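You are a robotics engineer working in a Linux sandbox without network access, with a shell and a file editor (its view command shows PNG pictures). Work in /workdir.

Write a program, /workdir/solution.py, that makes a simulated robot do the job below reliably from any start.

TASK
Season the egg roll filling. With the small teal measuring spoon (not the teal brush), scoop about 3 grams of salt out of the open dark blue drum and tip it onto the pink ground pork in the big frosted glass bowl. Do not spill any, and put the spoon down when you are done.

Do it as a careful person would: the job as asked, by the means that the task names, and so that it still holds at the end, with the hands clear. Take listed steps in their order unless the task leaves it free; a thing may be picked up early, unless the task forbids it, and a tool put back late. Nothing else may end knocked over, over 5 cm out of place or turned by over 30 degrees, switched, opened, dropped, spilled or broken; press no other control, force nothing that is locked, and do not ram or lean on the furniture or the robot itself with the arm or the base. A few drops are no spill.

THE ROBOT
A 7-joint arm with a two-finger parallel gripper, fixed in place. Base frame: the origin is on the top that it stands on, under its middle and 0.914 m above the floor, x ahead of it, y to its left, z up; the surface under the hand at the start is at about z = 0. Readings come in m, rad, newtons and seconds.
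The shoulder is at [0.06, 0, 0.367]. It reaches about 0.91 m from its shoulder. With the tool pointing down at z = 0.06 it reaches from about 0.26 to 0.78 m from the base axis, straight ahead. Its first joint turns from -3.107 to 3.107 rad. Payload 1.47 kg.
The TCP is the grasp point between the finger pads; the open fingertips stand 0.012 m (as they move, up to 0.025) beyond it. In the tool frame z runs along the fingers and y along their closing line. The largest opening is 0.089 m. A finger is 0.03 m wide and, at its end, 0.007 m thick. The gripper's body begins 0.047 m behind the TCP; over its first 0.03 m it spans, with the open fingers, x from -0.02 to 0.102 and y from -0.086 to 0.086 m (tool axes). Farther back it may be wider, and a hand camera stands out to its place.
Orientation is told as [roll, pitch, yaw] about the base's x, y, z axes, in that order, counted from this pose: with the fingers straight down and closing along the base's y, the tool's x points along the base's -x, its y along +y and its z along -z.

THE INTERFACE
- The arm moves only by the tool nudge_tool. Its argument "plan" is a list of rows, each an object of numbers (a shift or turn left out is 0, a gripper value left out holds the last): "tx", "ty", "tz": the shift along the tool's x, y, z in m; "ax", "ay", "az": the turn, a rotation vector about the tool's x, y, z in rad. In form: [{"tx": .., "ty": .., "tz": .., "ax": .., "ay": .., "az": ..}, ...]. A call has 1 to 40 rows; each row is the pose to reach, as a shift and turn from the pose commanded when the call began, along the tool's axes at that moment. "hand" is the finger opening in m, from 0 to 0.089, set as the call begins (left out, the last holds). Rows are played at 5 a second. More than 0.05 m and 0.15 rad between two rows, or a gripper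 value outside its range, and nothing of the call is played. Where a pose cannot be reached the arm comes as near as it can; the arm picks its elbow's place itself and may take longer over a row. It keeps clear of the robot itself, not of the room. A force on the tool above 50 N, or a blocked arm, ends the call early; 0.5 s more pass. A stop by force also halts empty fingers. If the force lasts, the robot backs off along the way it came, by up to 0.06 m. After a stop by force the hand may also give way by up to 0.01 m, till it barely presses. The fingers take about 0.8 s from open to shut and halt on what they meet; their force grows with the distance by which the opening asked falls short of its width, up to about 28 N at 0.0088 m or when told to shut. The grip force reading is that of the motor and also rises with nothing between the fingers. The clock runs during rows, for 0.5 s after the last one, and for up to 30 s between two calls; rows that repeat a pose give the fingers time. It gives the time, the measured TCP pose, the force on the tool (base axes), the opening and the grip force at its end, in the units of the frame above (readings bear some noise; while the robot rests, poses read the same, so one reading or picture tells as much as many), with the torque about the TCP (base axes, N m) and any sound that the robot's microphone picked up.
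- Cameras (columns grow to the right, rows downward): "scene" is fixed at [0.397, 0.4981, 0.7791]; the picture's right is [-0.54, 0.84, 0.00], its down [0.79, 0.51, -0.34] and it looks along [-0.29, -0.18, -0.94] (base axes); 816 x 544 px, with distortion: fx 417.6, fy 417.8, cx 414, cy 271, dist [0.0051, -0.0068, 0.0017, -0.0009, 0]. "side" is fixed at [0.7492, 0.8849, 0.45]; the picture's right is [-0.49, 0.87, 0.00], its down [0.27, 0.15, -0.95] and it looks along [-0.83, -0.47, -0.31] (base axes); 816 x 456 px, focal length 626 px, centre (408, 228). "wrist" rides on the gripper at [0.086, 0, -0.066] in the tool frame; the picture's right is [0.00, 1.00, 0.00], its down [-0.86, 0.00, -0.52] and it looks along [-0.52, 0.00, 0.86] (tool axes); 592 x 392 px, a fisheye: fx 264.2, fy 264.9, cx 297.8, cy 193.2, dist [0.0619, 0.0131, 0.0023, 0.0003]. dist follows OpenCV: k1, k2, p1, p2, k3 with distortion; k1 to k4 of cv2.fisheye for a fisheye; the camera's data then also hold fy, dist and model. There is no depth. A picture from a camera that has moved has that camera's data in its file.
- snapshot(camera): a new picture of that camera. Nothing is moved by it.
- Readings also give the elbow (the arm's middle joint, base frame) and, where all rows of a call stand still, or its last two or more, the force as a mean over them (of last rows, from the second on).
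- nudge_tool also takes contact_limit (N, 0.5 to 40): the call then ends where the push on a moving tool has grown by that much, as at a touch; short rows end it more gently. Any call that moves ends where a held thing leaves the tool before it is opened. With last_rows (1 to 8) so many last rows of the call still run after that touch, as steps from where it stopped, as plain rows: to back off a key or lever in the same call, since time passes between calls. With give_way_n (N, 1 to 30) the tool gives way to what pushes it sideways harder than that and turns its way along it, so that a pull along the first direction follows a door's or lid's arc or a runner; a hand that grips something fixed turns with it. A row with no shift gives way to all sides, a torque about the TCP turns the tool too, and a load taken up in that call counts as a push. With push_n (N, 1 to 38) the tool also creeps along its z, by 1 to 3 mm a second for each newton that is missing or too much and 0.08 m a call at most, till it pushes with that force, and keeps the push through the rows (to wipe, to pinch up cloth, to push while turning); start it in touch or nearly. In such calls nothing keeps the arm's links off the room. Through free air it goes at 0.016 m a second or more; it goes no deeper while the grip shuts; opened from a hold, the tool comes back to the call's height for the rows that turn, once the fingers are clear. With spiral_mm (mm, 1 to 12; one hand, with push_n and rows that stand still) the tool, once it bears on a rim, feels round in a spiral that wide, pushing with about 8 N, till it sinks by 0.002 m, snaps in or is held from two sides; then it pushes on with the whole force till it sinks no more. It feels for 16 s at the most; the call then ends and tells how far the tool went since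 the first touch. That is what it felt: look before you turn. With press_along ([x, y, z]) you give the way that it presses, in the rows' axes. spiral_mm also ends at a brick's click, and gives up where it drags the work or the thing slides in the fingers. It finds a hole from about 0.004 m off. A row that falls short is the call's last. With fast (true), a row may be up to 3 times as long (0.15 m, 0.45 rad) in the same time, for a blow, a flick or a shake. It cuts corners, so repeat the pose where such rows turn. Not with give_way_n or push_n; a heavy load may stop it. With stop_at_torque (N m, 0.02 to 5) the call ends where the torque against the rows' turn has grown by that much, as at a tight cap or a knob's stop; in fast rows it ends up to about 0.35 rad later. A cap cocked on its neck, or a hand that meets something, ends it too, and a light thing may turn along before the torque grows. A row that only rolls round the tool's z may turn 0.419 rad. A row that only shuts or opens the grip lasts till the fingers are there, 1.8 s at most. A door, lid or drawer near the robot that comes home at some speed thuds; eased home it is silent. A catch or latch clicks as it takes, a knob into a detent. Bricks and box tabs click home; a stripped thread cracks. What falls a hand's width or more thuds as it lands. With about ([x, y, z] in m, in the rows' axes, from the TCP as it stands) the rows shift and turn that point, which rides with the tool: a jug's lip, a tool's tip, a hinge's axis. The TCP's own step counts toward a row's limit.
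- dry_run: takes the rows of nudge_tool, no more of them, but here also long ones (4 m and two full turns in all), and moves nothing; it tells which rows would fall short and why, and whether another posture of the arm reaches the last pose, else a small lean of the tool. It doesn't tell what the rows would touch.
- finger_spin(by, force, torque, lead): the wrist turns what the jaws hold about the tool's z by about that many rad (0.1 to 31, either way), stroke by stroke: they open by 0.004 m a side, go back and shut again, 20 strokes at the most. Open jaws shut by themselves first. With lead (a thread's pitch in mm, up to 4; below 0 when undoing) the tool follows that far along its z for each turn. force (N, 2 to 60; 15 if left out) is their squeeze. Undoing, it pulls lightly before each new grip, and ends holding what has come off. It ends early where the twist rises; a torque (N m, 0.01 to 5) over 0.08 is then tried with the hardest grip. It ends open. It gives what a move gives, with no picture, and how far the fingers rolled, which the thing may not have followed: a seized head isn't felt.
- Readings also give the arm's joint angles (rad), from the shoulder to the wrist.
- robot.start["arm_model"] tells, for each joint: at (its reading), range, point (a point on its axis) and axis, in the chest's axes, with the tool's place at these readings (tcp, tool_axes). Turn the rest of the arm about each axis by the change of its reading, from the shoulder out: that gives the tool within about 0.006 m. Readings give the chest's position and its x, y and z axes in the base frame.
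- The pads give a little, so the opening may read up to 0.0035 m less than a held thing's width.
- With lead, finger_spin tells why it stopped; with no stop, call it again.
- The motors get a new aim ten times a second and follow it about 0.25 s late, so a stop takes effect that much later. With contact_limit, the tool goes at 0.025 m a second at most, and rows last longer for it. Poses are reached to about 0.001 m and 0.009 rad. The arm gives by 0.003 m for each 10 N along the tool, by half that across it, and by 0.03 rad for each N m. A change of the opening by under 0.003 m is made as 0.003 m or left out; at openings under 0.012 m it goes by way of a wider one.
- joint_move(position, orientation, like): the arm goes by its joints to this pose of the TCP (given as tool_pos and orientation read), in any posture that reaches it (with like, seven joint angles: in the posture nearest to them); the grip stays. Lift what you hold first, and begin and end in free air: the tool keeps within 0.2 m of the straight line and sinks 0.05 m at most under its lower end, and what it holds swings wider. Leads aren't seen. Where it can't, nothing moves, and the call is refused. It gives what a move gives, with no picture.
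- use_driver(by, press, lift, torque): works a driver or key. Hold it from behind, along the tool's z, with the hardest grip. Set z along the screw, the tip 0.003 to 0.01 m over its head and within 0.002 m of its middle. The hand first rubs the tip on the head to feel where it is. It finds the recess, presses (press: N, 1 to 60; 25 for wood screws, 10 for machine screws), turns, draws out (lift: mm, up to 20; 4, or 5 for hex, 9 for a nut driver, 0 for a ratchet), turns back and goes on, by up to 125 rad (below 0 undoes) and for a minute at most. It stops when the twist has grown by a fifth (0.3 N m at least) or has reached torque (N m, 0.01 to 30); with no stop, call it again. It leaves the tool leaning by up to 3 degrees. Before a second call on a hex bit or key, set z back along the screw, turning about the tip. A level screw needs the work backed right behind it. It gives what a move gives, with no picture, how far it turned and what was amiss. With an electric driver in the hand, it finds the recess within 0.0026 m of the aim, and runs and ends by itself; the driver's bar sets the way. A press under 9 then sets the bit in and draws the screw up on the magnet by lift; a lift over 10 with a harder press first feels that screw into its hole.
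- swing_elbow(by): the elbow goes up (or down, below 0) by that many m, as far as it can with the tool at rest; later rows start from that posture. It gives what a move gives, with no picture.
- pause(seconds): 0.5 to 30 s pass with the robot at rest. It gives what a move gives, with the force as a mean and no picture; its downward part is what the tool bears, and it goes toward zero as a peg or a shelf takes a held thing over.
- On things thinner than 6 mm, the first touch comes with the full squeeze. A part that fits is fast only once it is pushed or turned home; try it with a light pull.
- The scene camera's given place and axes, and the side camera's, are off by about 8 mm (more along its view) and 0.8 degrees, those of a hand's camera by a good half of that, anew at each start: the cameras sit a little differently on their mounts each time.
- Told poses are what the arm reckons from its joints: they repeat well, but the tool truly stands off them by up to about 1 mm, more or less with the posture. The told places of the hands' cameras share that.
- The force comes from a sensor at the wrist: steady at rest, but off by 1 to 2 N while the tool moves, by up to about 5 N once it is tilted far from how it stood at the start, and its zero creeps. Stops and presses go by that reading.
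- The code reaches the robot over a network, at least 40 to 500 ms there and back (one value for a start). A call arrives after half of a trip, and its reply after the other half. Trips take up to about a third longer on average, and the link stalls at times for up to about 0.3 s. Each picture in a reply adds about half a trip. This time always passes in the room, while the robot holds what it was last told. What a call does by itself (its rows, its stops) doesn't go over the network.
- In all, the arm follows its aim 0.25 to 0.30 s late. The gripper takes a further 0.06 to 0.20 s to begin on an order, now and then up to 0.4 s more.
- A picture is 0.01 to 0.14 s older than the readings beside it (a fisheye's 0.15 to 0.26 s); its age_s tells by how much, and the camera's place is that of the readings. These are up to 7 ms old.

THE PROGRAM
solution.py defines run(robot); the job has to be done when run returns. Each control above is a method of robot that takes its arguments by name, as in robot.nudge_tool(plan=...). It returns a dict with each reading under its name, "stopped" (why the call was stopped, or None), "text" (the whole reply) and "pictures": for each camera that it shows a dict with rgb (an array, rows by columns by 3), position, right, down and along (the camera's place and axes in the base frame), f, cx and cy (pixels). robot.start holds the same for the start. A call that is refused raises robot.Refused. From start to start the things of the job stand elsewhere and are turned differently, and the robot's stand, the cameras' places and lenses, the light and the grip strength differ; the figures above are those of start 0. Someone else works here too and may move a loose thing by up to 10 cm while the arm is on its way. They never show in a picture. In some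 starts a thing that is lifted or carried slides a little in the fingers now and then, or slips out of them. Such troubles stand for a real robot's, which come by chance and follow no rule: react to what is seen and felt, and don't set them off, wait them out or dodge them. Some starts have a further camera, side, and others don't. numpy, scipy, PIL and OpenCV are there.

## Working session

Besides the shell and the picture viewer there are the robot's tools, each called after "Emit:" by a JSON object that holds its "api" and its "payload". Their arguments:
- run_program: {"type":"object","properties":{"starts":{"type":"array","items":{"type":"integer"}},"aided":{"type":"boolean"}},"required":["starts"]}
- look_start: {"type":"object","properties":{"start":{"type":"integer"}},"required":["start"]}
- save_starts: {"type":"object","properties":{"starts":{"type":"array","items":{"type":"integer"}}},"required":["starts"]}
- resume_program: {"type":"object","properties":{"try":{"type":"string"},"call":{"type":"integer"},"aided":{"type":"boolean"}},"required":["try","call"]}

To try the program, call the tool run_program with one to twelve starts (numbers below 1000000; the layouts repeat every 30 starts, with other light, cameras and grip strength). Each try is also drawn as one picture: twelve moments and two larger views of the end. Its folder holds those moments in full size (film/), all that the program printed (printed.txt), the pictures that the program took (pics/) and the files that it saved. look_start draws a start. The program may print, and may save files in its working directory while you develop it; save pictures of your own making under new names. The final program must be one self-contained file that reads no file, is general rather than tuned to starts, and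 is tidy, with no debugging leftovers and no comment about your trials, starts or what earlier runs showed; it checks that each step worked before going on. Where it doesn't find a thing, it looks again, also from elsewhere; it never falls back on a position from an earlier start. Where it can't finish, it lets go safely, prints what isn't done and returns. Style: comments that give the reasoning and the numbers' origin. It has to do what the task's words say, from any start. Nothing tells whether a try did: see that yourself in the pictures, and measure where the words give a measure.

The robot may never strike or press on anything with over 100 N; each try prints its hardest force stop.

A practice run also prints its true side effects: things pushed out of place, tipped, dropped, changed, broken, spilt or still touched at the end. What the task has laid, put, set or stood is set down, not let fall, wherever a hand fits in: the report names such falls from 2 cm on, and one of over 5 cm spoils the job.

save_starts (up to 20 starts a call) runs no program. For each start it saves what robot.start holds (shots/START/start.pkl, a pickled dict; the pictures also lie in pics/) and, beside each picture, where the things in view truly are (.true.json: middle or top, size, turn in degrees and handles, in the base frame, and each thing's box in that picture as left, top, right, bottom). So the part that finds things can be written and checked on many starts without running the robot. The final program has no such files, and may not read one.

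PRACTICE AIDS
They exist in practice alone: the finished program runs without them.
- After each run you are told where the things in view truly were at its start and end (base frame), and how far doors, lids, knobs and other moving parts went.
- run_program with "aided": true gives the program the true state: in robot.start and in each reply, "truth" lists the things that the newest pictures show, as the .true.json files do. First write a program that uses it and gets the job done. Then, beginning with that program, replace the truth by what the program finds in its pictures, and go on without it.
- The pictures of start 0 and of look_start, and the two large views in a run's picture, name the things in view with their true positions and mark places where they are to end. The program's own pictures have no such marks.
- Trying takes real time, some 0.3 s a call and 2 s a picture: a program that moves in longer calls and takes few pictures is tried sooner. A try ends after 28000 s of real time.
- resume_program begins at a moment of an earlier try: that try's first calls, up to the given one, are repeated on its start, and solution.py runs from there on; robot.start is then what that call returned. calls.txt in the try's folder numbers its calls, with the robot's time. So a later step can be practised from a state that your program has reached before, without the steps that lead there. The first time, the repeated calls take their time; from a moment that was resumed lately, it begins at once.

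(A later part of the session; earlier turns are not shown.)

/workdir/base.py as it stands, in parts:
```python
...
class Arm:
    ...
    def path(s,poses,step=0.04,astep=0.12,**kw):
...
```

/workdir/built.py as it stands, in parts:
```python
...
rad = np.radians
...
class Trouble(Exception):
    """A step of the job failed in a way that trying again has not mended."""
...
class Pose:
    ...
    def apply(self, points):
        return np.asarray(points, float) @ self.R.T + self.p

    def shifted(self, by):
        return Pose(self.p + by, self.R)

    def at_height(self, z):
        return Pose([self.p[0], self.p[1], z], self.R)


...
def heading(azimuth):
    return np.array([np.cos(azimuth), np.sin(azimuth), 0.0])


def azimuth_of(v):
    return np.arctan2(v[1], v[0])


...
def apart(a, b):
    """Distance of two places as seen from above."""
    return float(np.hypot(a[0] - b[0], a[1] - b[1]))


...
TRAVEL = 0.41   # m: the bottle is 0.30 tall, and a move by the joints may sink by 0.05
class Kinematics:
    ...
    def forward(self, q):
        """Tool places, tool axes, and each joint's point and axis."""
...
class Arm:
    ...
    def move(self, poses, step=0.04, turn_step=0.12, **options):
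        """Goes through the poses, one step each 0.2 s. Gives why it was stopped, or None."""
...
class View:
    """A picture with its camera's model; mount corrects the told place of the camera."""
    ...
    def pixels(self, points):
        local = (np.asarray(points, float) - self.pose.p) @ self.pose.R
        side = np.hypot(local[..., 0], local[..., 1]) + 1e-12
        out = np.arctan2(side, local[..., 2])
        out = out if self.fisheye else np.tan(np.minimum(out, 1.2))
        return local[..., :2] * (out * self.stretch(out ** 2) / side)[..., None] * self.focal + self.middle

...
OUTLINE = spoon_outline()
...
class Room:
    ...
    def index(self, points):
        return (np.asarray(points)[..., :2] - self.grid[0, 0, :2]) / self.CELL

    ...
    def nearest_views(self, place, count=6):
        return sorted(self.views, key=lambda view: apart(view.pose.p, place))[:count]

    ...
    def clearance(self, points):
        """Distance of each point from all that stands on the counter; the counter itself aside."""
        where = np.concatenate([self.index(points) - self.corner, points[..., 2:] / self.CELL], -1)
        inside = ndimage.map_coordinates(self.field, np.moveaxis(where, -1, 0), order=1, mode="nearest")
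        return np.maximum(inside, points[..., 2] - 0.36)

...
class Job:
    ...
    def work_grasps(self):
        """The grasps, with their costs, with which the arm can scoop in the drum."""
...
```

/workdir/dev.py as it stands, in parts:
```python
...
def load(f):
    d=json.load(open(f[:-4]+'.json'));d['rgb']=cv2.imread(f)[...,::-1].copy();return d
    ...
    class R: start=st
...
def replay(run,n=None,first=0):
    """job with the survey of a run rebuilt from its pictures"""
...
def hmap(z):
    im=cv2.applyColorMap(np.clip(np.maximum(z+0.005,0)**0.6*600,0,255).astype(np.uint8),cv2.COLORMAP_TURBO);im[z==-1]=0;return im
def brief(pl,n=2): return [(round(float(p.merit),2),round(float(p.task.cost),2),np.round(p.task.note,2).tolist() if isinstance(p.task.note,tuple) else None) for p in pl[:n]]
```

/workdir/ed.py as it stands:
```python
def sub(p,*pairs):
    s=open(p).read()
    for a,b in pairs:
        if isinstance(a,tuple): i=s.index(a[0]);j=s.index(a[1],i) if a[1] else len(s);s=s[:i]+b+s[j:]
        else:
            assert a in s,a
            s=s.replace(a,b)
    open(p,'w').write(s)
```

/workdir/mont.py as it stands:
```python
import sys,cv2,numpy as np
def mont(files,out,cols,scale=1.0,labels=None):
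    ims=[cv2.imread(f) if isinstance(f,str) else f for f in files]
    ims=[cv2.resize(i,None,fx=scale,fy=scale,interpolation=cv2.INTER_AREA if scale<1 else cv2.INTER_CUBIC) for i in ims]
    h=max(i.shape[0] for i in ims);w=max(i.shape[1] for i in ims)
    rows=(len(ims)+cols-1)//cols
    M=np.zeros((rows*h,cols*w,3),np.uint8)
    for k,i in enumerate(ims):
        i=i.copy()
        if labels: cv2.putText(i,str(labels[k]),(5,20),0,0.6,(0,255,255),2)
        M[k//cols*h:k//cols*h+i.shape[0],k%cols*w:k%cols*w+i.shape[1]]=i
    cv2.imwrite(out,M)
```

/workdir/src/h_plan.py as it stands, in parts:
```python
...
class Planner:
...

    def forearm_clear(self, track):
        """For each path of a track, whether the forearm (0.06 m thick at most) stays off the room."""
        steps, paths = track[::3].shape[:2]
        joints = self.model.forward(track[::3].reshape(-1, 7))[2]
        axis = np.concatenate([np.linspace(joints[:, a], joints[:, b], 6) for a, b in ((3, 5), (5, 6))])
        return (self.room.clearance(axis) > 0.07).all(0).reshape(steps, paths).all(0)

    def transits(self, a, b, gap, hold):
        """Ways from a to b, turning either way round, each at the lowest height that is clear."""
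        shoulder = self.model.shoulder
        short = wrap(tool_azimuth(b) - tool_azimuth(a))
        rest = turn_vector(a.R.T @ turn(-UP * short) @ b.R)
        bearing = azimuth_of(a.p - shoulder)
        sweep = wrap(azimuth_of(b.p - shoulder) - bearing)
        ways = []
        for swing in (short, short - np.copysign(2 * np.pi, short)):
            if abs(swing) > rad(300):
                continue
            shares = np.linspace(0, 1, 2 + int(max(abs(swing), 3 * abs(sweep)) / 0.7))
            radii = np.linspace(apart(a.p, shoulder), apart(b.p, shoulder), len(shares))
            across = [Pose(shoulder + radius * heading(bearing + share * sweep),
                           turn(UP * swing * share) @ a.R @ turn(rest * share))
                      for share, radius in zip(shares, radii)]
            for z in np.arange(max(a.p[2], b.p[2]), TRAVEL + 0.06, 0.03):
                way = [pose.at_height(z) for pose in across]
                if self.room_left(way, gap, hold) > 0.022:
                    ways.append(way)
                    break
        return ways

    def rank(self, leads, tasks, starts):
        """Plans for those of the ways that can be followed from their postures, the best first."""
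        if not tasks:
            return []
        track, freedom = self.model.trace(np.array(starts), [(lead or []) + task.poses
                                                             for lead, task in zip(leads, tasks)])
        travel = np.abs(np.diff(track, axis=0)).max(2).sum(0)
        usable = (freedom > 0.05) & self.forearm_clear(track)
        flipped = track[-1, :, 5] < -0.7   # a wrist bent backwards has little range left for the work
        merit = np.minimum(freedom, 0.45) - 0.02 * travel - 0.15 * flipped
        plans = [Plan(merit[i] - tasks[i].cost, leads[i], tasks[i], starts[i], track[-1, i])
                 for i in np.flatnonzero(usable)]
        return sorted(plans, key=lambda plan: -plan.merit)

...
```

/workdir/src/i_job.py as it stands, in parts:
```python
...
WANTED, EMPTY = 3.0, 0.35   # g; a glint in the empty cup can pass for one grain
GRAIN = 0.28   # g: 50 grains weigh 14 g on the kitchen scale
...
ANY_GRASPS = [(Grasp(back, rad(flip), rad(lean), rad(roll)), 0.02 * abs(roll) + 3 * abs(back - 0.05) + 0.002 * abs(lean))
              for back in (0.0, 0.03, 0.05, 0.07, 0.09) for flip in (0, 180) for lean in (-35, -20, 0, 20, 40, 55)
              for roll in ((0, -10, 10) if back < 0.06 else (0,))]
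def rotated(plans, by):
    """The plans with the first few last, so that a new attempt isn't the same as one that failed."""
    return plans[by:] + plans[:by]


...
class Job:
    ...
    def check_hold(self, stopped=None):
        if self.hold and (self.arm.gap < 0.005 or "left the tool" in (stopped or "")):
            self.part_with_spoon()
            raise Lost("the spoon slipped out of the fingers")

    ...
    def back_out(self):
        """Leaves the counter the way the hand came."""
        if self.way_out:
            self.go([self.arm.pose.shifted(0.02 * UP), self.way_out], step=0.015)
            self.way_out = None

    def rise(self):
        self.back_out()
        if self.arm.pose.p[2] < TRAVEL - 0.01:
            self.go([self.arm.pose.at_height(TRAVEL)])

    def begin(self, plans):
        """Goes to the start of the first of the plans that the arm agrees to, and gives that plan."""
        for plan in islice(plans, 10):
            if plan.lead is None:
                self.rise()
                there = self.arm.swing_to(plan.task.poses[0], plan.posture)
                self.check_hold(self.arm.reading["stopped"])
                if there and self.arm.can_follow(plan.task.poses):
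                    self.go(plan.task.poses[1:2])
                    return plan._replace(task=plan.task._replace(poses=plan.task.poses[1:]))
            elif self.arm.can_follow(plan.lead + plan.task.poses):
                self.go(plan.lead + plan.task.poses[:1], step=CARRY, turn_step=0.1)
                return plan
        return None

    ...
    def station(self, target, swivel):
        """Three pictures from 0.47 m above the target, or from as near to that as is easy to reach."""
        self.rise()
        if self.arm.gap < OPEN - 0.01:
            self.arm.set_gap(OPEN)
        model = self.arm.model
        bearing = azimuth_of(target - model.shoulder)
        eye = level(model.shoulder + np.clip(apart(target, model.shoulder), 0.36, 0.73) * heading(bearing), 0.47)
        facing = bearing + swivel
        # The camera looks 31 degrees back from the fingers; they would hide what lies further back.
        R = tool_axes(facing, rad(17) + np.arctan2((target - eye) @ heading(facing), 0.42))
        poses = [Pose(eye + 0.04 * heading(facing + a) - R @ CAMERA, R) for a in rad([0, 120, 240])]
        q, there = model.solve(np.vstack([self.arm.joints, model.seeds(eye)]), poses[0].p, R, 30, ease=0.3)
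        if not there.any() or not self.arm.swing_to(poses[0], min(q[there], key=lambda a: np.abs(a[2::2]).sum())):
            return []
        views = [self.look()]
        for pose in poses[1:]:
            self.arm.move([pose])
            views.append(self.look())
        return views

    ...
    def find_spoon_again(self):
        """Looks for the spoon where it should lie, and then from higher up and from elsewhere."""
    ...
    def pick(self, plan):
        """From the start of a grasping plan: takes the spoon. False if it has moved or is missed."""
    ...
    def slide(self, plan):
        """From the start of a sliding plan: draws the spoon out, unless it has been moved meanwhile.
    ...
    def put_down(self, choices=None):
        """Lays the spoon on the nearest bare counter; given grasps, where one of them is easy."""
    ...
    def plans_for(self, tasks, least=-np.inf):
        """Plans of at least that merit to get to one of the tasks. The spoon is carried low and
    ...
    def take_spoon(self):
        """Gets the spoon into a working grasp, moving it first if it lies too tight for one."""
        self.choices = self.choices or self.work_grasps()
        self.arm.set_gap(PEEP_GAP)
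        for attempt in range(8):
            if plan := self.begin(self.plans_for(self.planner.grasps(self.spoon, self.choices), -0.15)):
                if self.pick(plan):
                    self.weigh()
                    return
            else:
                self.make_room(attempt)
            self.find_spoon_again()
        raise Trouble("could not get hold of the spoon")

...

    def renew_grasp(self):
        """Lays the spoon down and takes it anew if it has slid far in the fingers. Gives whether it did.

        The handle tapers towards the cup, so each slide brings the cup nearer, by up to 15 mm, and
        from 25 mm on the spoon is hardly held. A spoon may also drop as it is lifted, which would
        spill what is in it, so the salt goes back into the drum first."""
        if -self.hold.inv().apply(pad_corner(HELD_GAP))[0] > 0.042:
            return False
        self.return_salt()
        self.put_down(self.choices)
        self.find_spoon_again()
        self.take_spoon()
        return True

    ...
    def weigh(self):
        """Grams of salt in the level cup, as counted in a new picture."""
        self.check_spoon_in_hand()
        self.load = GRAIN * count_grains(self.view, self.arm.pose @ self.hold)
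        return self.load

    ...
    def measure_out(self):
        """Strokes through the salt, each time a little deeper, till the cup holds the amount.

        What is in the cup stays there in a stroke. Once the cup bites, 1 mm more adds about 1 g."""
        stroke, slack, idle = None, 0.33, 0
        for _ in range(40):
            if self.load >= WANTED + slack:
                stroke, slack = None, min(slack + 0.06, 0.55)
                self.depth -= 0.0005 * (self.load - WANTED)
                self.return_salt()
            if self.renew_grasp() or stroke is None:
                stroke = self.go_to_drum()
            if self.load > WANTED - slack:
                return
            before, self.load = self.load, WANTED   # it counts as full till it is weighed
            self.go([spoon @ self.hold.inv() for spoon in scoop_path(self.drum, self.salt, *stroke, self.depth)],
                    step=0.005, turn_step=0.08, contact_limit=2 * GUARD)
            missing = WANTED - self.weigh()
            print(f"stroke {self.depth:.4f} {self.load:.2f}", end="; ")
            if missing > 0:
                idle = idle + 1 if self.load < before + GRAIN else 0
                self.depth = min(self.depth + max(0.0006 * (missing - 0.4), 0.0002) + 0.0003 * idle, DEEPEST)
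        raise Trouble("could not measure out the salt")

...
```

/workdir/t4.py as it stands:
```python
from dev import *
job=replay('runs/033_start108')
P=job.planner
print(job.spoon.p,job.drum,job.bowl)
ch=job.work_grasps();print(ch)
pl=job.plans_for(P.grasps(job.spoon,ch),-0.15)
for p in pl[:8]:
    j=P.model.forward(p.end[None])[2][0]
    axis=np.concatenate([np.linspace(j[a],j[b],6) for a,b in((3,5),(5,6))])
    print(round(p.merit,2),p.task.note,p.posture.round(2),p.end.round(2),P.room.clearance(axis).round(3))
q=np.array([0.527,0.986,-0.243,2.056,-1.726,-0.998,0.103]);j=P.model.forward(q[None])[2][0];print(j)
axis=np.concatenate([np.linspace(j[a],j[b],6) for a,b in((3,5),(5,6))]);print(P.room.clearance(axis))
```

View /workdir/v/a.png

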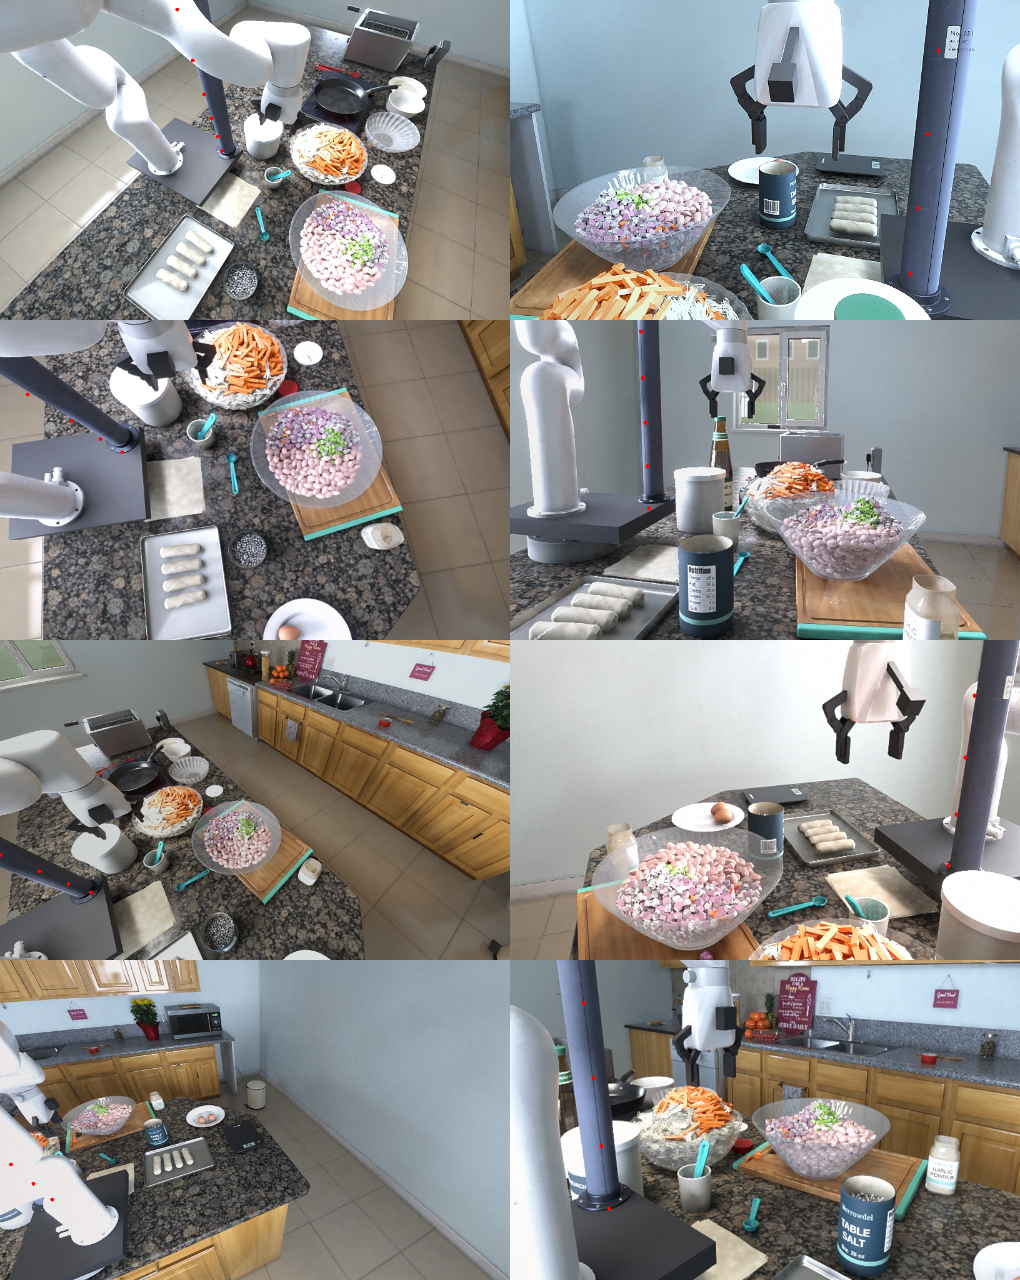

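```bash
cd /workdir; cat > /tmp/e.py <<'E'
import sys;sys.path.insert(0,'/workdir')
from ed import sub
sub('src/h_plan.py',
(('    def forearm_clear','    def transits'),'''    def forearm_clear(self, track):
        """For each path of a track, whether forearm and wrist stay off the room. The housings of
        their joints stand out from the line through them by up to 0.06 m."""
        joints = self.model.forward(track.reshape(-1, 7))[2]
        line = np.concatenate([np.linspace(joints[:, 3], joints[:, 5], 6), [(2 * joints[:, 5] + joints[:, 6]) / 3]])
        return (self.room.clearance(line) > 0.07).all(0).reshape(track.shape[:2]).all(0)

'''),
('- 0.15 * flipped','- 0.2 * flipped'))
sub('src/i_job.py',
(('    def rise(self):','    def begin'),'''    def rise(self):
        """Up to the travelling height. Where straight up is too far for the arm, or too near the
        post on its stand, it slants towards the free space in front of the robot."""
        self.back_out()
        for aside in (0.0, 0.06, 0.12):
            pose = self.arm.pose
            if pose.p[2] < TRAVEL - 0.01:
                front = heading(azimuth_of([0.45, 0] - pose.p[:2]))
                stopped = self.arm.move([pose.at_height(TRAVEL).shifted(aside * front)], contact_limit=None)
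                self.check_hold(stopped)
        if self.arm.pose.p[2] < TRAVEL - 0.01:
            raise Trouble("the arm can't rise from where it is")

'''.replace(', contact_limit=None','')),
('''        bearing = azimuth_of(target - model.shoulder)
        eye''','''        bearing = min(azimuth_of(target - model.shoulder), rad(100))   # the stand's post is at 130 degrees
        eye'''),
(('        for attempt in range(8):\n            if plan := self.begin(self.plans_for(self.planner.grasps','    def renew_grasp'),'''        misses = 0   # attempts that have left the spoon where it was; the next one goes another way
        for _ in range(10):
            plans, before = self.plans_for(self.planner.grasps(self.spoon, self.choices), -0.15), self.spoon
            if plan := self.begin(plans[misses ** 2:]):
                if self.pick(plan):
                    self.weigh()
                    return
            else:
                self.make_room(misses ** 2)
            self.find_spoon_again()
            misses = misses + 1 if apart(self.spoon.p, before.p) < 0.01 else 0
        raise Trouble("could not get hold of the spoon")

    def make_room(self, skip):
        """Moves the spoon to a freer place: by any sound grasp, else by drawing it, else by a tight grasp."""
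        grasps = rotated(self.plans_for(self.planner.grasps(self.spoon, ANY_GRASPS)), skip)
        plan = self.begin(plan for plan in grasps if plan.merit > -0.2)
        if plan is None:
            slides = self.plans_for(self.planner.slides(self.spoon, ANY_GRASPS[::3]))
            if plan := self.begin(rotated(slides, skip)):
                return self.slide(plan)
        plan = plan or self.begin(grasps)
        if plan is None:
            raise Trouble("the hand can't get at the spoon")
        if self.pick(plan):
            self.put_down(self.choices)

'''),
('''    return plans[by:] + plans[:by]''','''    by %= len(plans) or 1
    return plans[by:] + plans[:by]'''),
('''        stroke, slack, idle = None, 0.33, 0
        for _ in range(40):
            if self.load >= WANTED + slack:
                stroke, slack = None, min(slack + 0.06, 0.55)
''','''        stroke, over, idle = None, 1.5 * GRAIN, 0
        for _ in range(40):
            if self.load > WANTED + over:
                stroke, over = None, min(over + 0.25 * GRAIN, 2 * GRAIN)
'''),
('if self.load > WANTED - slack:','if self.load > WANTED - 1.2 * GRAIN:'),
)
E
python /tmp/e.py; python t4.py | cut -c1-200 | sed -n 3,8p; cat t.py; python mk.py tr.py
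```

```text
0.15 Grasp(back=0.075, azimuth=0.0, lean=np.float64(0.7853981633974483), roll=0.0) [ 0.58 -0.34 -0.1   2.31  0.79  1.29 -1.86] [ 0.6   0.61 -0.03  2.34  1.47  0.81 -2.88] [0.251 0.263 0.269 0.256 0.21
0.14 Grasp(back=0.075, azimuth=0.0, lean=np.float64(0.7853981633974483), roll=0.0) [ 0.76 -0.36 -0.25  2.32  0.74  1.25 -1.82] [ 0.77  0.62 -0.2   2.34  1.52  0.89 -2.89] [0.251 0.263 0.273 0.259 0.21
-0.02 Grasp(back=0.075, azimuth=0.0, lean=np.float64(0.6632251157578453), roll=0.0) [ 0.63 -0.36 -0.08  2.29  0.67  1.25 -1.74] [ 0.67  0.56 -0.01  2.37  1.46  0.66 -2.8 ] [0.248 0.259 0.272 0.266 0.2
-0.12 Grasp(back=0.085, azimuth=0.0, lean=np.float64(0.6632251157578453), roll=0.0) [ 0.61 -0.36 -0.09  2.28  0.67  1.27 -1.76] [ 0.65  0.56 -0.02  2.37  1.44  0.67 -2.8 ] [0.248 0.259 0.272 0.264 0.2
[[0.0602 0.     0.367 ]
 [0.0602 0.     0.367 ]
from dev import *
from multiprocessing import Pool
def frame(s):
    th=truth_of(s);b=np.array(th['frosted glass bowl']['centre']);d=np.array(th['salt drum']['centre']);a=azimuth_of(d-b)
    return Pose(level(b,0),turn(UP*a))
C=np.array([frame(s).inv().apply(truth_of(s)['teal measuring spoon']['centre']) for s in range(30) if s not in(23,29,14)])
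def one(a):
    run,k=a;job=JOBS[run];rng=np.random.default_rng(k)
    s=int(run.split('start')[-1]);c=C[rng.integers(len(C))]+rng.normal(0,.012,3);az=rng.uniform(-np.pi,np.pi)
    job.spoon=sp=lying(frame(s).apply(c)+.0495*heading(az),az);P=job.planner
    if job.room.clearance(sp.apply(SPOON_BODY)).min()<.004: return None
    t=time.time()
    if job.plans_for(P.grasps(sp,job.choices),-.15): r='work'
    elif job.plans_for(P.grasps(sp,ANY_GRASPS),-.2): r='any'
    elif pl:=job.plans_for(P.slides(sp,ANY_GRASPS[::3])): r=f"slide {pl[0].merit:.2f}"
    elif job.plans_for(P.grasps(sp,ANY_GRASPS)): r='tight'
    else: r=f'NONE {k} {c[:2]} {np.degrees(az):.0f}'
    return r+f' {time.time()-t:.0f}s'*(r[0] in 'sN')
JOBS={}
for run in ('runs/025_start102','runs/019_start68'):
    JOBS[run]=job=replay(run,5 if '102' not in run else None);job.choices=job.work_grasps()
print(C.min(0),C.max(0),os.cpu_count())
from collections import Counter
with Pool() as p:
    for run in JOBS:
        R=p.map(one,[(run,k) for k in range(50)]);print(run,Counter(R),flush=True)
```

```bash
cd /workdir; timeout 570 python t.py
```

```text
[ 0.0982 -0.2039  0.003 ] [ 0.2413 -0.0474  0.003 ] 2
runs/025_start102 Counter({'any': 27, 'work': 8, None: 6, 'slide 0.01 2s': 3, 'slide 0.24 2s': 1, 'slide 0.29 2s': 1, 'slide 0.26 3s': 1, 'tight': 1, 'slide 0.09 2s': 1, 'slide -0.15 1s': 1})
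runs/019_start68 Counter({'any': 28, 'work': 14, None: 3, 'slide -0.27 1s': 1, 'slide 0.17 2s': 1, 'slide 0.02 1s': 1, 'slide 0.07 2s': 1, 'slide 0.25 3s': 1})
```

Emit:
{"api": "run_program", "payload": {"starts": [108,105,113,119,117]}}

```text
start 108: the program ran to its end; ended at 261 s after 115 calls; force stops 0; side effects: none; picture: runs/037_start108/film.png
truly, at the start (base frame, m): teal measuring spoon middle [0.298, 0.339, 0.003], turned -62.0 degrees; salt drum middle [0.474, 0.177, 0.064], turned -45.0 degrees; frosted glass bowl middle [0.457, 0.499, 0.078], turned -45.0 degrees; teal pastry brush middle [0.162, 0.391, 0.062], turned 64.0 degrees; brush cup middle [0.155, 0.375, 0.038], turned -45.0 degrees; cornstarch lid middle [-0.034, 0.383, 0.148], turned -45.0 degrees; egg roll wrapper middle [0.177, 0.19, 0.005], its own corners [[0.049, 0.201, 0.003], [0.163, 0.065, 0.005], [0.301, 0.179, 0.005], [0.186, 0.315, 0.004]], 100% lying open; egg roll wrapper middle [0.174, 0.19, 0.003], its own corners [[0.046, 0.197, 0.002], [0.165, 0.064, 0.002], [0.298, 0.183, 0.003], [0.179, 0.316, 0.002]], 100% lying open; egg roll wrapper middle [0.175, 0.185, 0.004], its own corners [[0.048, 0.176, 0.004], [0.182, 0.059, 0.004], [0.3, 0.193, 0.004], [0.165, 0.31, 0.004]], 100% lying open; egg roll wrapper middle [0.179, 0.187, 0.002], its own corners [[0.051, 0.182, 0.002], [0.181, 0.061, 0.001], [0.303, 0.191, 0.002], [0.173, 0.312, 0.002]], 100% lying open; egg roll wrapper middle [0.175, 0.188, 0.001], its own corners [[0.047, 0.19, 0.001], [0.171, 0.061, 0.001], [0.3, 0.185, 0.001], [0.176, 0.313, 0.001]], 100% lying open; cornstarch canister middle [-0.034, 0.383, 0.076], turned -45.0 degrees; carrot piece middle [0.281, 0.563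, 0.02], turned 55.0 degrees; carrot piece middle [0.31, 0.573, 0.023], turned -25.0 degrees; big fluted bowl middle [0.116, 0.607, 0.054], turned -45.0 degrees; oyster sauce cap middle [-0.16, 0.513, 0.29], turned 67.0 degrees
truly, at the end (base frame, m): teal measuring spoon middle [0.425, 0.282, 0.003], turned -159.0 degrees; salt drum middle [0.474, 0.177, 0.064], turned -45.0 degrees; frosted glass bowl middle [0.457, 0.499, 0.078], turned -45.0 degrees; teal pastry brush middle [0.162, 0.391, 0.062], turned 64.0 degrees; egg roll middle [0.323, 0.059, 0.018], turned 42.0 degrees
61 surve ; 91 begin 0.13 sw [0.08,0.0,0.79,0.0]; 111 pick True; 120 begin 0.31 tr [2.09,0.96]; stroke 0.0040 3.77; 137 begin 0.31 tr ; 153 turn_ True; 159 begin 0.32 tr [2.09,0.96]; stroke 0.0036 1.05; stroke 0.0045 1.73; stroke 0.0051 2.31; stroke 0.0053 3.30; 213 begin 0.30 tr ; bowl [0.455 0.428 0.18 ] 3.35; 231 turn_ True; 240 begin 0.05 sw [0.47,0.3]; 253 put_d ; 259 find_ [0.472, 0.297]; About 3.3 g of salt are on the pork, and the spoon is put down.

start 105: the program ran to its end; ended at 309 s after 136 calls; force stops 0; side effects: none; picture: runs/037_start105/film.png
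truly, at the start (base frame, m): teal measuring spoon middle [0.128, 0.515, 0.003], turned 172.0 degrees; salt drum middle [0.26, 0.46, 0.064], turned 0.0 degrees; frosted glass bowl middle [0.02, 0.676, 0.078], turned 0.0 degrees; teal pastry brush middle [-0.112, 0.391, 0.062], turned 109.0 degrees; big fluted bowl middle [-0.297, 0.511, 0.054], turned 0.0 degrees; cornstarch lid middle [-0.245, 0.247, 0.148], turned 0.0 degrees; brush cup middle [-0.105, 0.375, 0.038], turned 0.0 degrees; carrot piece middle [-0.149, 0.597, 0.02], turned 100.0 degrees; carrot piece middle [-0.136, 0.624, 0.023], turned 20.0 degrees; oyster sauce cap middle [-0.426, 0.25, 0.29], turned 112.0 degrees; cornstarch canister middle [-0.245, 0.247, 0.076], turned 0.0 degrees; garlic powder lid middle [-0.24, 0.665, 0.008], turned 0.0 degrees; oyster sauce bottle middle [-0.426, 0.25, 0.147], turned 112.0 degrees; onion piece middle [-0.072, 0.668, 0.022], turned 30.0 degrees; egg roll wrapper middle [0.041, 0.26, 0.005], its own corners [[-0.057, 0.177, 0.003], [0.12, 0.161, 0.005], [0.136, 0.339, 0.005], [-0.041, 0.355, 0.004]], 100% lying open; egg roll wrapper middle [0.038, 0.258, 0.003], its own corners [[-0.056, 0.172, 0.002], [0.121, 0.162, 0.002], [0.132, 0.34, 0.003], [-0.046, 0.35, 0.002]], 100% lying open
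truly, at the end (base frame, m): teal measuring spoon middle [0.122, 0.441, 0.003], turned -170.0 degrees; salt drum middle [0.26, 0.46, 0.064], turned 0.0 degrees; frosted glass bowl middle [0.02, 0.676, 0.078], turned 0.0 degrees; teal pastry brush middle [-0.112, 0.391, 0.062], turned 109.0 degrees; brush cup middle [-0.105, 0.375, 0.038], turned 0.0 degrees; egg roll middle [0.237, 0.27, 0.018], turned 87.0 degrees; egg roll wrapper middle [0.041, 0.26, 0.005], its own corners [[-0.057, 0.177, 0.003], [0.12, 0.161, 0.005], [0.136, 0.339, 0.005], [-0.041, 0.355, 0.004]], 100% lying open; egg roll wrapper middle [0.043, 0.255, 0.004], its own corners [[-0.04, 0.158, 0.004], [0.137, 0.17, 0.004], [0.126, 0.348, 0.004], [-0.052, 0.336, 0.004]], 100% lying open
[1 nudge_tool z0.285 stopped in row 2: the arm was blocked (arm near th ] 110 surve ; 135 begin ; 135 begin ; 142 begin 0.07 sw [0.18,0.43]; 160 slide ; 169 find_ [0.175, 0.446]; 179 begin 0.22 sw [0.08,0.0,0.79,0.0]; 199 pick True; 208 begin 0.35 tr [0.0,0.96]; stroke 0.0040 1.45; stroke 0.0047 2.20; stroke 0.0049 2.54; 256 check 7; stroke 0.0051 3.00; 262 begin 0.33 tr ; bowl [0.07  0.628 0.181] 3.38; 278 check 8; 278 turn_ True; 288 begin -0.23 tr [0.17,0.45]; 297 touch 3; 302 put_d ; 307 find_ [0.171, 0.451]; About 3.0 g of salt are on the pork, and the spoon is put down.

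start 113: the program ran to its end; ended at 481 s after 203 calls; force stops 0; side effects: none; picture: runs/037_start113/film.png
truly, at the start (base frame, m): teal measuring spoon middle [0.226, 0.071, 0.003], turned 160.0 degrees; salt drum middle [0.46, -0.31, 0.064], turned -90.0 degrees; frosted glass bowl middle [0.676, -0.07, 0.078], turned -90.0 degrees; cornstarch lid middle [0.247, 0.195, 0.148], turned -90.0 degrees; teal pastry brush middle [0.391, 0.062, 0.062], turned 19.0 degrees; brush cup middle [0.375, 0.055, 0.038], turned -90.0 degrees; cornstarch canister middle [0.247, 0.195, 0.076], turned -90.0 degrees; oyster sauce cap middle [0.25, 0.376, 0.29], turned 22.0 degrees; big fluted bowl middle [0.511, 0.247, 0.054], turned -90.0 degrees; oyster sauce bottle middle [0.25, 0.376, 0.147], turned 22.0 degrees; carrot piece middle [0.624, 0.086, 0.023], turned -70.0 degrees; egg roll wrapper middle [0.26, -0.091, 0.005], its own corners [[0.177, 0.007, 0.003], [0.161, -0.17, 0.005], [0.339, -0.187, 0.005], [0.355, -0.009, 0.004]], 100% lying open; egg roll wrapper middle [0.258, -0.089, 0.003], its own corners [[0.172, 0.006, 0.002], [0.162, -0.171, 0.002], [0.34, -0.182, 0.003], [0.35, -0.004, 0.002]], 100% lying open; egg roll wrapper middle [0.255, -0.093, 0.004], its own corners [[0.158, -0.01, 0.004], [0.17, -0.187, 0.004], [0.348, -0.176, 0.004], [0.336, 0.002, 0.004]], 100% lying open; egg roll wrapper middle [0.257, -0.091, 0.001], its own corners [[0.168, 0.001, 0.001], [0.164, -0.178, 0.001], [0.343, -0.182, 0.001], [0.346, -0.003, 0.001]], 100% lying open; egg roll wrapper middle [0.259, -0.094, 0.002], its own corners [[0.165, -0.007, 0.002], [0.171, -0.185, 0.001], [0.349, -0.18, 0.002], [0.343, -0.002, 0.002]], 100% lying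 open
truly, at the end (base frame, m): teal measuring spoon middle [0.493, -0.188, 0.003], turned 140.0 degrees; salt drum middle [0.46, -0.31, 0.064], turned -90.0 degrees; frosted glass bowl middle [0.676, -0.07, 0.078], turned -90.0 degrees; teal pastry brush middle [0.391, 0.062, 0.062], turned 19.0 degrees; brush cup middle [0.375, 0.055, 0.038], turned -90.0 degrees
truly, parts that move: gas can cover turns from 0 (shut) to 100 (open) degrees: -0 at the start, -0 to -0 on the way, -0 at the end; gas stove knob turns from 0 (shut) to 165 (open) degrees: 0 at the start, 0 to 0 on the way, 0 at the end
90 surve ; 116 begin ; 116 begin ; 129 begin 0.05 sw [0.26,0.03]; 146 slide ; 155 find_ [0.262, 0.026]; 155 begin ; 168 begin 0.10 sw [0.05,3.14,0.7,0.0]; 190 pick True; 190 begin ; 190 put_down!; Mishap: found no place to put the spoon down.
202 begin 0.01 tr [0.42,-0.15]; 215 put_d ; 286 surve ; 307 begin ; 313 begin 0.42 sw [0.05,0.0,0.0,0.0]; 334 pick True; 344 begin 0.56 tr [0.47,-0.19]; 358 put_d ; 364 find_ [0.466, -0.189]; 373 begin 0.21 sw [0.08,0.0,0.79,0.0]; 394 pick True; 404 begin 0.17 tr [0.0,0.96]; stroke 0.0040 2.11; stroke 0.0043 2.91; 436 begin 0.27 tr ; bowl [ 0.631 -0.121  0.178] 2.95; 454 turn_ True; 459 begin -0.07 tr [0.53,-0.22]; 473 put_d ; 479 find_ [0.531, -0.221]; About 2.9 g of salt are on the pork, and the spoon is put down.

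start 119: the program ran to its end; ended at 262 s after 126 calls; force stops 0; side effects: none; picture: runs/037_start119/film.png
truly, at the start (base frame, m): teal measuring spoon middle [0.079, 0.26, 0.003], turned -137.0 degrees; salt drum middle [0.509, 0.142, 0.064], turned -45.0 degrees; frosted glass bowl middle [0.492, 0.464, 0.078], turned -45.0 degrees; egg roll middle [0.39, -0.008, 0.018], turned 45.0 degrees; egg roll middle [0.358, 0.024, 0.018], turned 42.0 degrees; egg roll middle [0.422, -0.04, 0.018], turned 48.0 degrees; egg roll middle [0.454, -0.072, 0.018], turned 51.0 degrees; steel tray middle [0.424, -0.042, 0.009], turned -45.0 degrees; egg middle [0.727, 0.018, 0.025], turned -56.0 degrees; egg roll wrapper middle [0.212, 0.155, 0.005], its own corners [[0.085, 0.166, 0.003], [0.199, 0.029, 0.005], [0.336, 0.143, 0.005], [0.222, 0.28, 0.004]], 100% lying open; egg roll wrapper middle [0.211, 0.15, 0.004], its own corners [[0.084, 0.14, 0.004], [0.217, 0.024, 0.004], [0.335, 0.158, 0.004], [0.201, 0.275, 0.004]], 100% lying open; egg roll wrapper middle [0.214, 0.152, 0.002], its own corners [[0.086, 0.147, 0.002], [0.216, 0.025, 0.001], [0.339, 0.155, 0.002], [0.209, 0.277, 0.002]], 100% lying open; egg roll wrapper middle [0.209, 0.155, 0.003], its own corners [[0.081, 0.161, 0.002], [0.2, 0.029, 0.002], [0.334, 0.148, 0.003], [0.214, 0.28, 0.002]], 100% lying open; egg roll wrapper middle [0.211, 0.152, 0.001], its own corners [[0.083, 0.154, 0.001], [0.206, 0.026, 0.001], [0.335, 0.149, 0.001], [0.212, 0.278, 0.001]], 100% lying open
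truly, at the end (base frame, m): teal measuring spoon middle [0.079, 0.26, 0.003], turned -137.0 degrees; salt drum middle [0.509, 0.142, 0.064], turned -45.0 degrees; frosted glass bowl middle [0.492, 0.464, 0.078], turned -45.0 degrees; oyster sauce cap middle [-0.125, 0.478, 0.29], turned 67.0 degrees; oyster sauce bottle middle [-0.125, 0.478, 0.147], turned 67.0 degrees; cornstarch lid middle [0.001, 0.348, 0.148], turned -45.0 degrees; frying pan middle [-0.113, 0.839, 0.115], turned 88.0 degrees; portable gas stove middle [-0.144, 0.772, 0.044], turned -45.0 degrees; big fluted bowl middle [0.151, 0.571, 0.054], turned -45.0 degrees; cornstarch canister middle [0.001, 0.348, 0.076], turned -45.0 degrees
truly, parts that move: gas can cover turns from 0 (shut) to 100 (open) degrees: -0 at the start, -0 to -0 on the way, -0 at the end; gas stove knob turns from 0 (shut) to 165 (open) degrees: 0 at the start, 0 to 0 on the way, 0 at the end
65 surve ; 88 begin ; 88 begin ; 88 begin ; 88 begin ; Mishap: the hand can't get at the spoon.
154 surve ; 174 begin ; 174 begin ; 174 begin ; 174 begin ; Mishap: the hand can't get at the spoon.
242 surve ; 261 begin ; 261 begin ; 261 begin ; 261 begin ; Mishap: the hand can't get at the spoon.
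Not done: no salt has been put on the pork.

start 117: the program ran to its end; ended at 354 s after 140 calls; force stops 0; side effects: none; picture: runs/037_start117/film.png
truly, at the start (base frame, m): teal measuring spoon middle [0.055, 0.495, 0.003], turned -21.0 degrees; salt drum middle [0.26, 0.46, 0.064], turned 0.0 degrees; frosted glass bowl middle [0.02, 0.676, 0.078], turned 0.0 degrees; teal pastry brush middle [-0.112, 0.391, 0.062], turned 109.0 degrees; cornstarch lid middle [-0.245, 0.247, 0.148], turned 0.0 degrees; brush cup middle [-0.105, 0.375, 0.038], turned 0.0 degrees; cornstarch canister middle [-0.245, 0.247, 0.076], turned 0.0 degrees; egg roll wrapper middle [0.041, 0.26, 0.005], its own corners [[-0.057, 0.177, 0.003], [0.12, 0.161, 0.005], [0.136, 0.339, 0.005], [-0.041, 0.355, 0.004]], 100% lying open; egg roll wrapper middle [0.038, 0.258, 0.003], its own corners [[-0.056, 0.172, 0.002], [0.121, 0.162, 0.002], [0.132, 0.34, 0.003], [-0.046, 0.35, 0.002]], 100% lying open; egg roll wrapper middle [0.043, 0.255, 0.004], its own corners [[-0.04, 0.158, 0.004], [0.137, 0.17, 0.004], [0.126, 0.348, 0.004], [-0.052, 0.336, 0.004]], 100% lying open; egg roll wrapper middle [0.044, 0.259, 0.002], its own corners [[-0.043, 0.165, 0.002], [0.135, 0.171, 0.001], [0.13, 0.349, 0.002], [-0.048, 0.343, 0.002]], 100% lying open; big fluted bowl middle [-0.297, 0.511, 0.054], turned 0.0 degrees; oyster sauce cap middle [-0.426, 0.25, 0.29], turned 112.0 degrees; carrot piece middle [-0.149, 0.597, 0.02], turned 100.0 degrees; carrot piece middle [-0.136, 0.624, 0.023], turned 20.0 degrees; oyster sauce bottle middle [-0.426, 0.25, 0.147], turned 112.0 degrees
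truly, at the end (base frame, m): teal measuring spoon middle [0.17, 0.509, 0.003], turned -120.0 degrees; salt drum middle [0.26, 0.46, 0.064], turned 0.0 degrees; frosted glass bowl middle [0.02, 0.676, 0.078], turned 0.0 degrees; teal pastry brush middle [-0.112, 0.391, 0.062], turned 109.0 degrees
155 surve ; 182 begin ; 188 begin -0.16 sw [0.05,3.14,-0.61,0.17]; 210 pick True; 216 begin 0.63 tr [-0.02,0.45]; 230 put_d ; 237 find_ [-0.017, 0.447]; 246 begin 0.20 sw [0.08,0.0,0.79,0.0]; 270 pick True; 280 begin 0.38 tr [2.62,0.96]; stroke 0.0040 2.97; 301 begin 0.30 tr ; bowl [0.068 0.626 0.18 ] 2.97; 321 turn_ True; 331 begin 0.14 sw [0.19,0.55]; 345 put_d ; 351 find_ [0.196, 0.549]; About 3.0 g of salt are on the pork, and the spoon is put down.
```

```bash
cd /workdir; cat > t4.py <<'E'
from dev import *
job=replay('runs/037_start119')
P=job.planner;R=job.room
print(job.spoon.p,np.degrees(azimuth_of(job.spoon.R[:,0])),job.drum,job.bowl)
i=np.rint(R.index(job.spoon.p)).astype(int)
H=R.heights[i[0]-60:i[0]+60,i[1]-60:i[1]+60]
im=cv2.resize(hmap(H),None,fx=5,fy=5,interpolation=cv2.INTER_NEAREST)
o=(R.index(job.spoon.apply(OUTLINE))-i+60+.5)*5
cv2.polylines(im,[o[:,::-1].astype(np.int32)],True,(255,255,255))
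a=cv2.imread('runs/037_start119/pics/000_scene.png');
v=R.nearest_views(job.spoon.p)[0];b=v.rgb[...,::-1]
top=np.hstack([im,cv2.resize(b,(906,600))])
f=sorted(glob.glob('runs/037_start119/pics/000_s*.png'))
bot=np.hstack([cv2.resize(cv2.imread(x),(753,480)) for x in (f*2)[:2]])
cv2.imwrite('v/a.png',np.vstack([top,bot]))
ch=job.work_grasps()
for name,t in (('work',P.grasps(job.spoon,ch)),('any',P.grasps(job.spoon,ANY_GRASPS)),('slide',P.slides(job.spoon,ANY_GRASPS[::3]))):
    print(name,len(t),brief(job.plans_for(t),4))
E
python t4.py
```

```text
[0.1124 0.2925 0.0145] 42.83518656376446 [0.5069 0.141  0.    ] [0.4884 0.4625 0.    ]
work 0 []
any 0 []
slide 0 []
```

View /workdir/v/a.png

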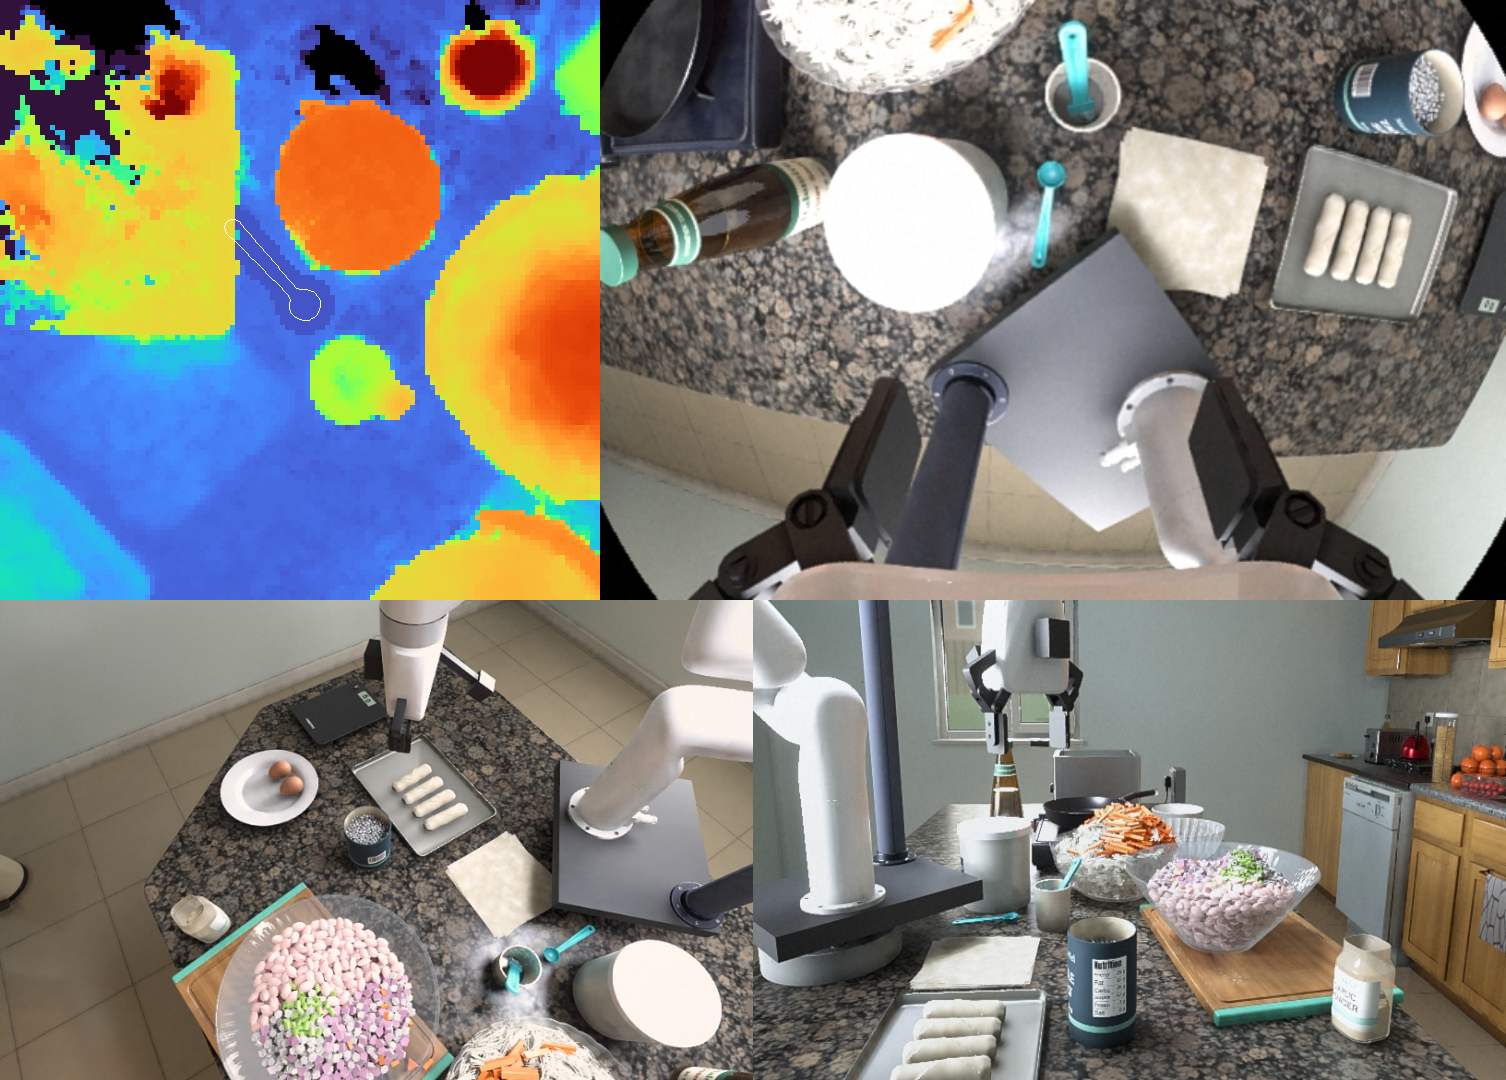

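```bash
cd /workdir; cat > t5.py <<'E'
from dev import *
ims=[]
for f in ('runs/037_start119/pics/000_side.png',glob.glob('shots/22/pics/*side.png')[0]):
    v=View(load(f));im=cv2.resize(v.rgb[...,::-1].copy(),None,fx=2,fy=2)
    for z,c in ((0.07,(0,0,255)),(0.1,(0,255,0))):
        u=v.pixels(np.array([[.14,.22,z],[.14,-.13,z],[-.14,-.13,z],[-.14,.22,z]]))*2;cv2.polylines(im,[u.astype(np.int32)],True,c)
    for r in (.12,.15):
        u=v.pixels(np.array([r*heading(a) for a in np.arange(0,6.3,.1)]))*2;cv2.polylines(im,[u.astype(np.int32)],True,(255,255,0))
    ims.append(im[300:900,:750])
cv2.imwrite('v/a.png',np.hstack(ims))
E
python t5.py
```

```text
(no output)
```

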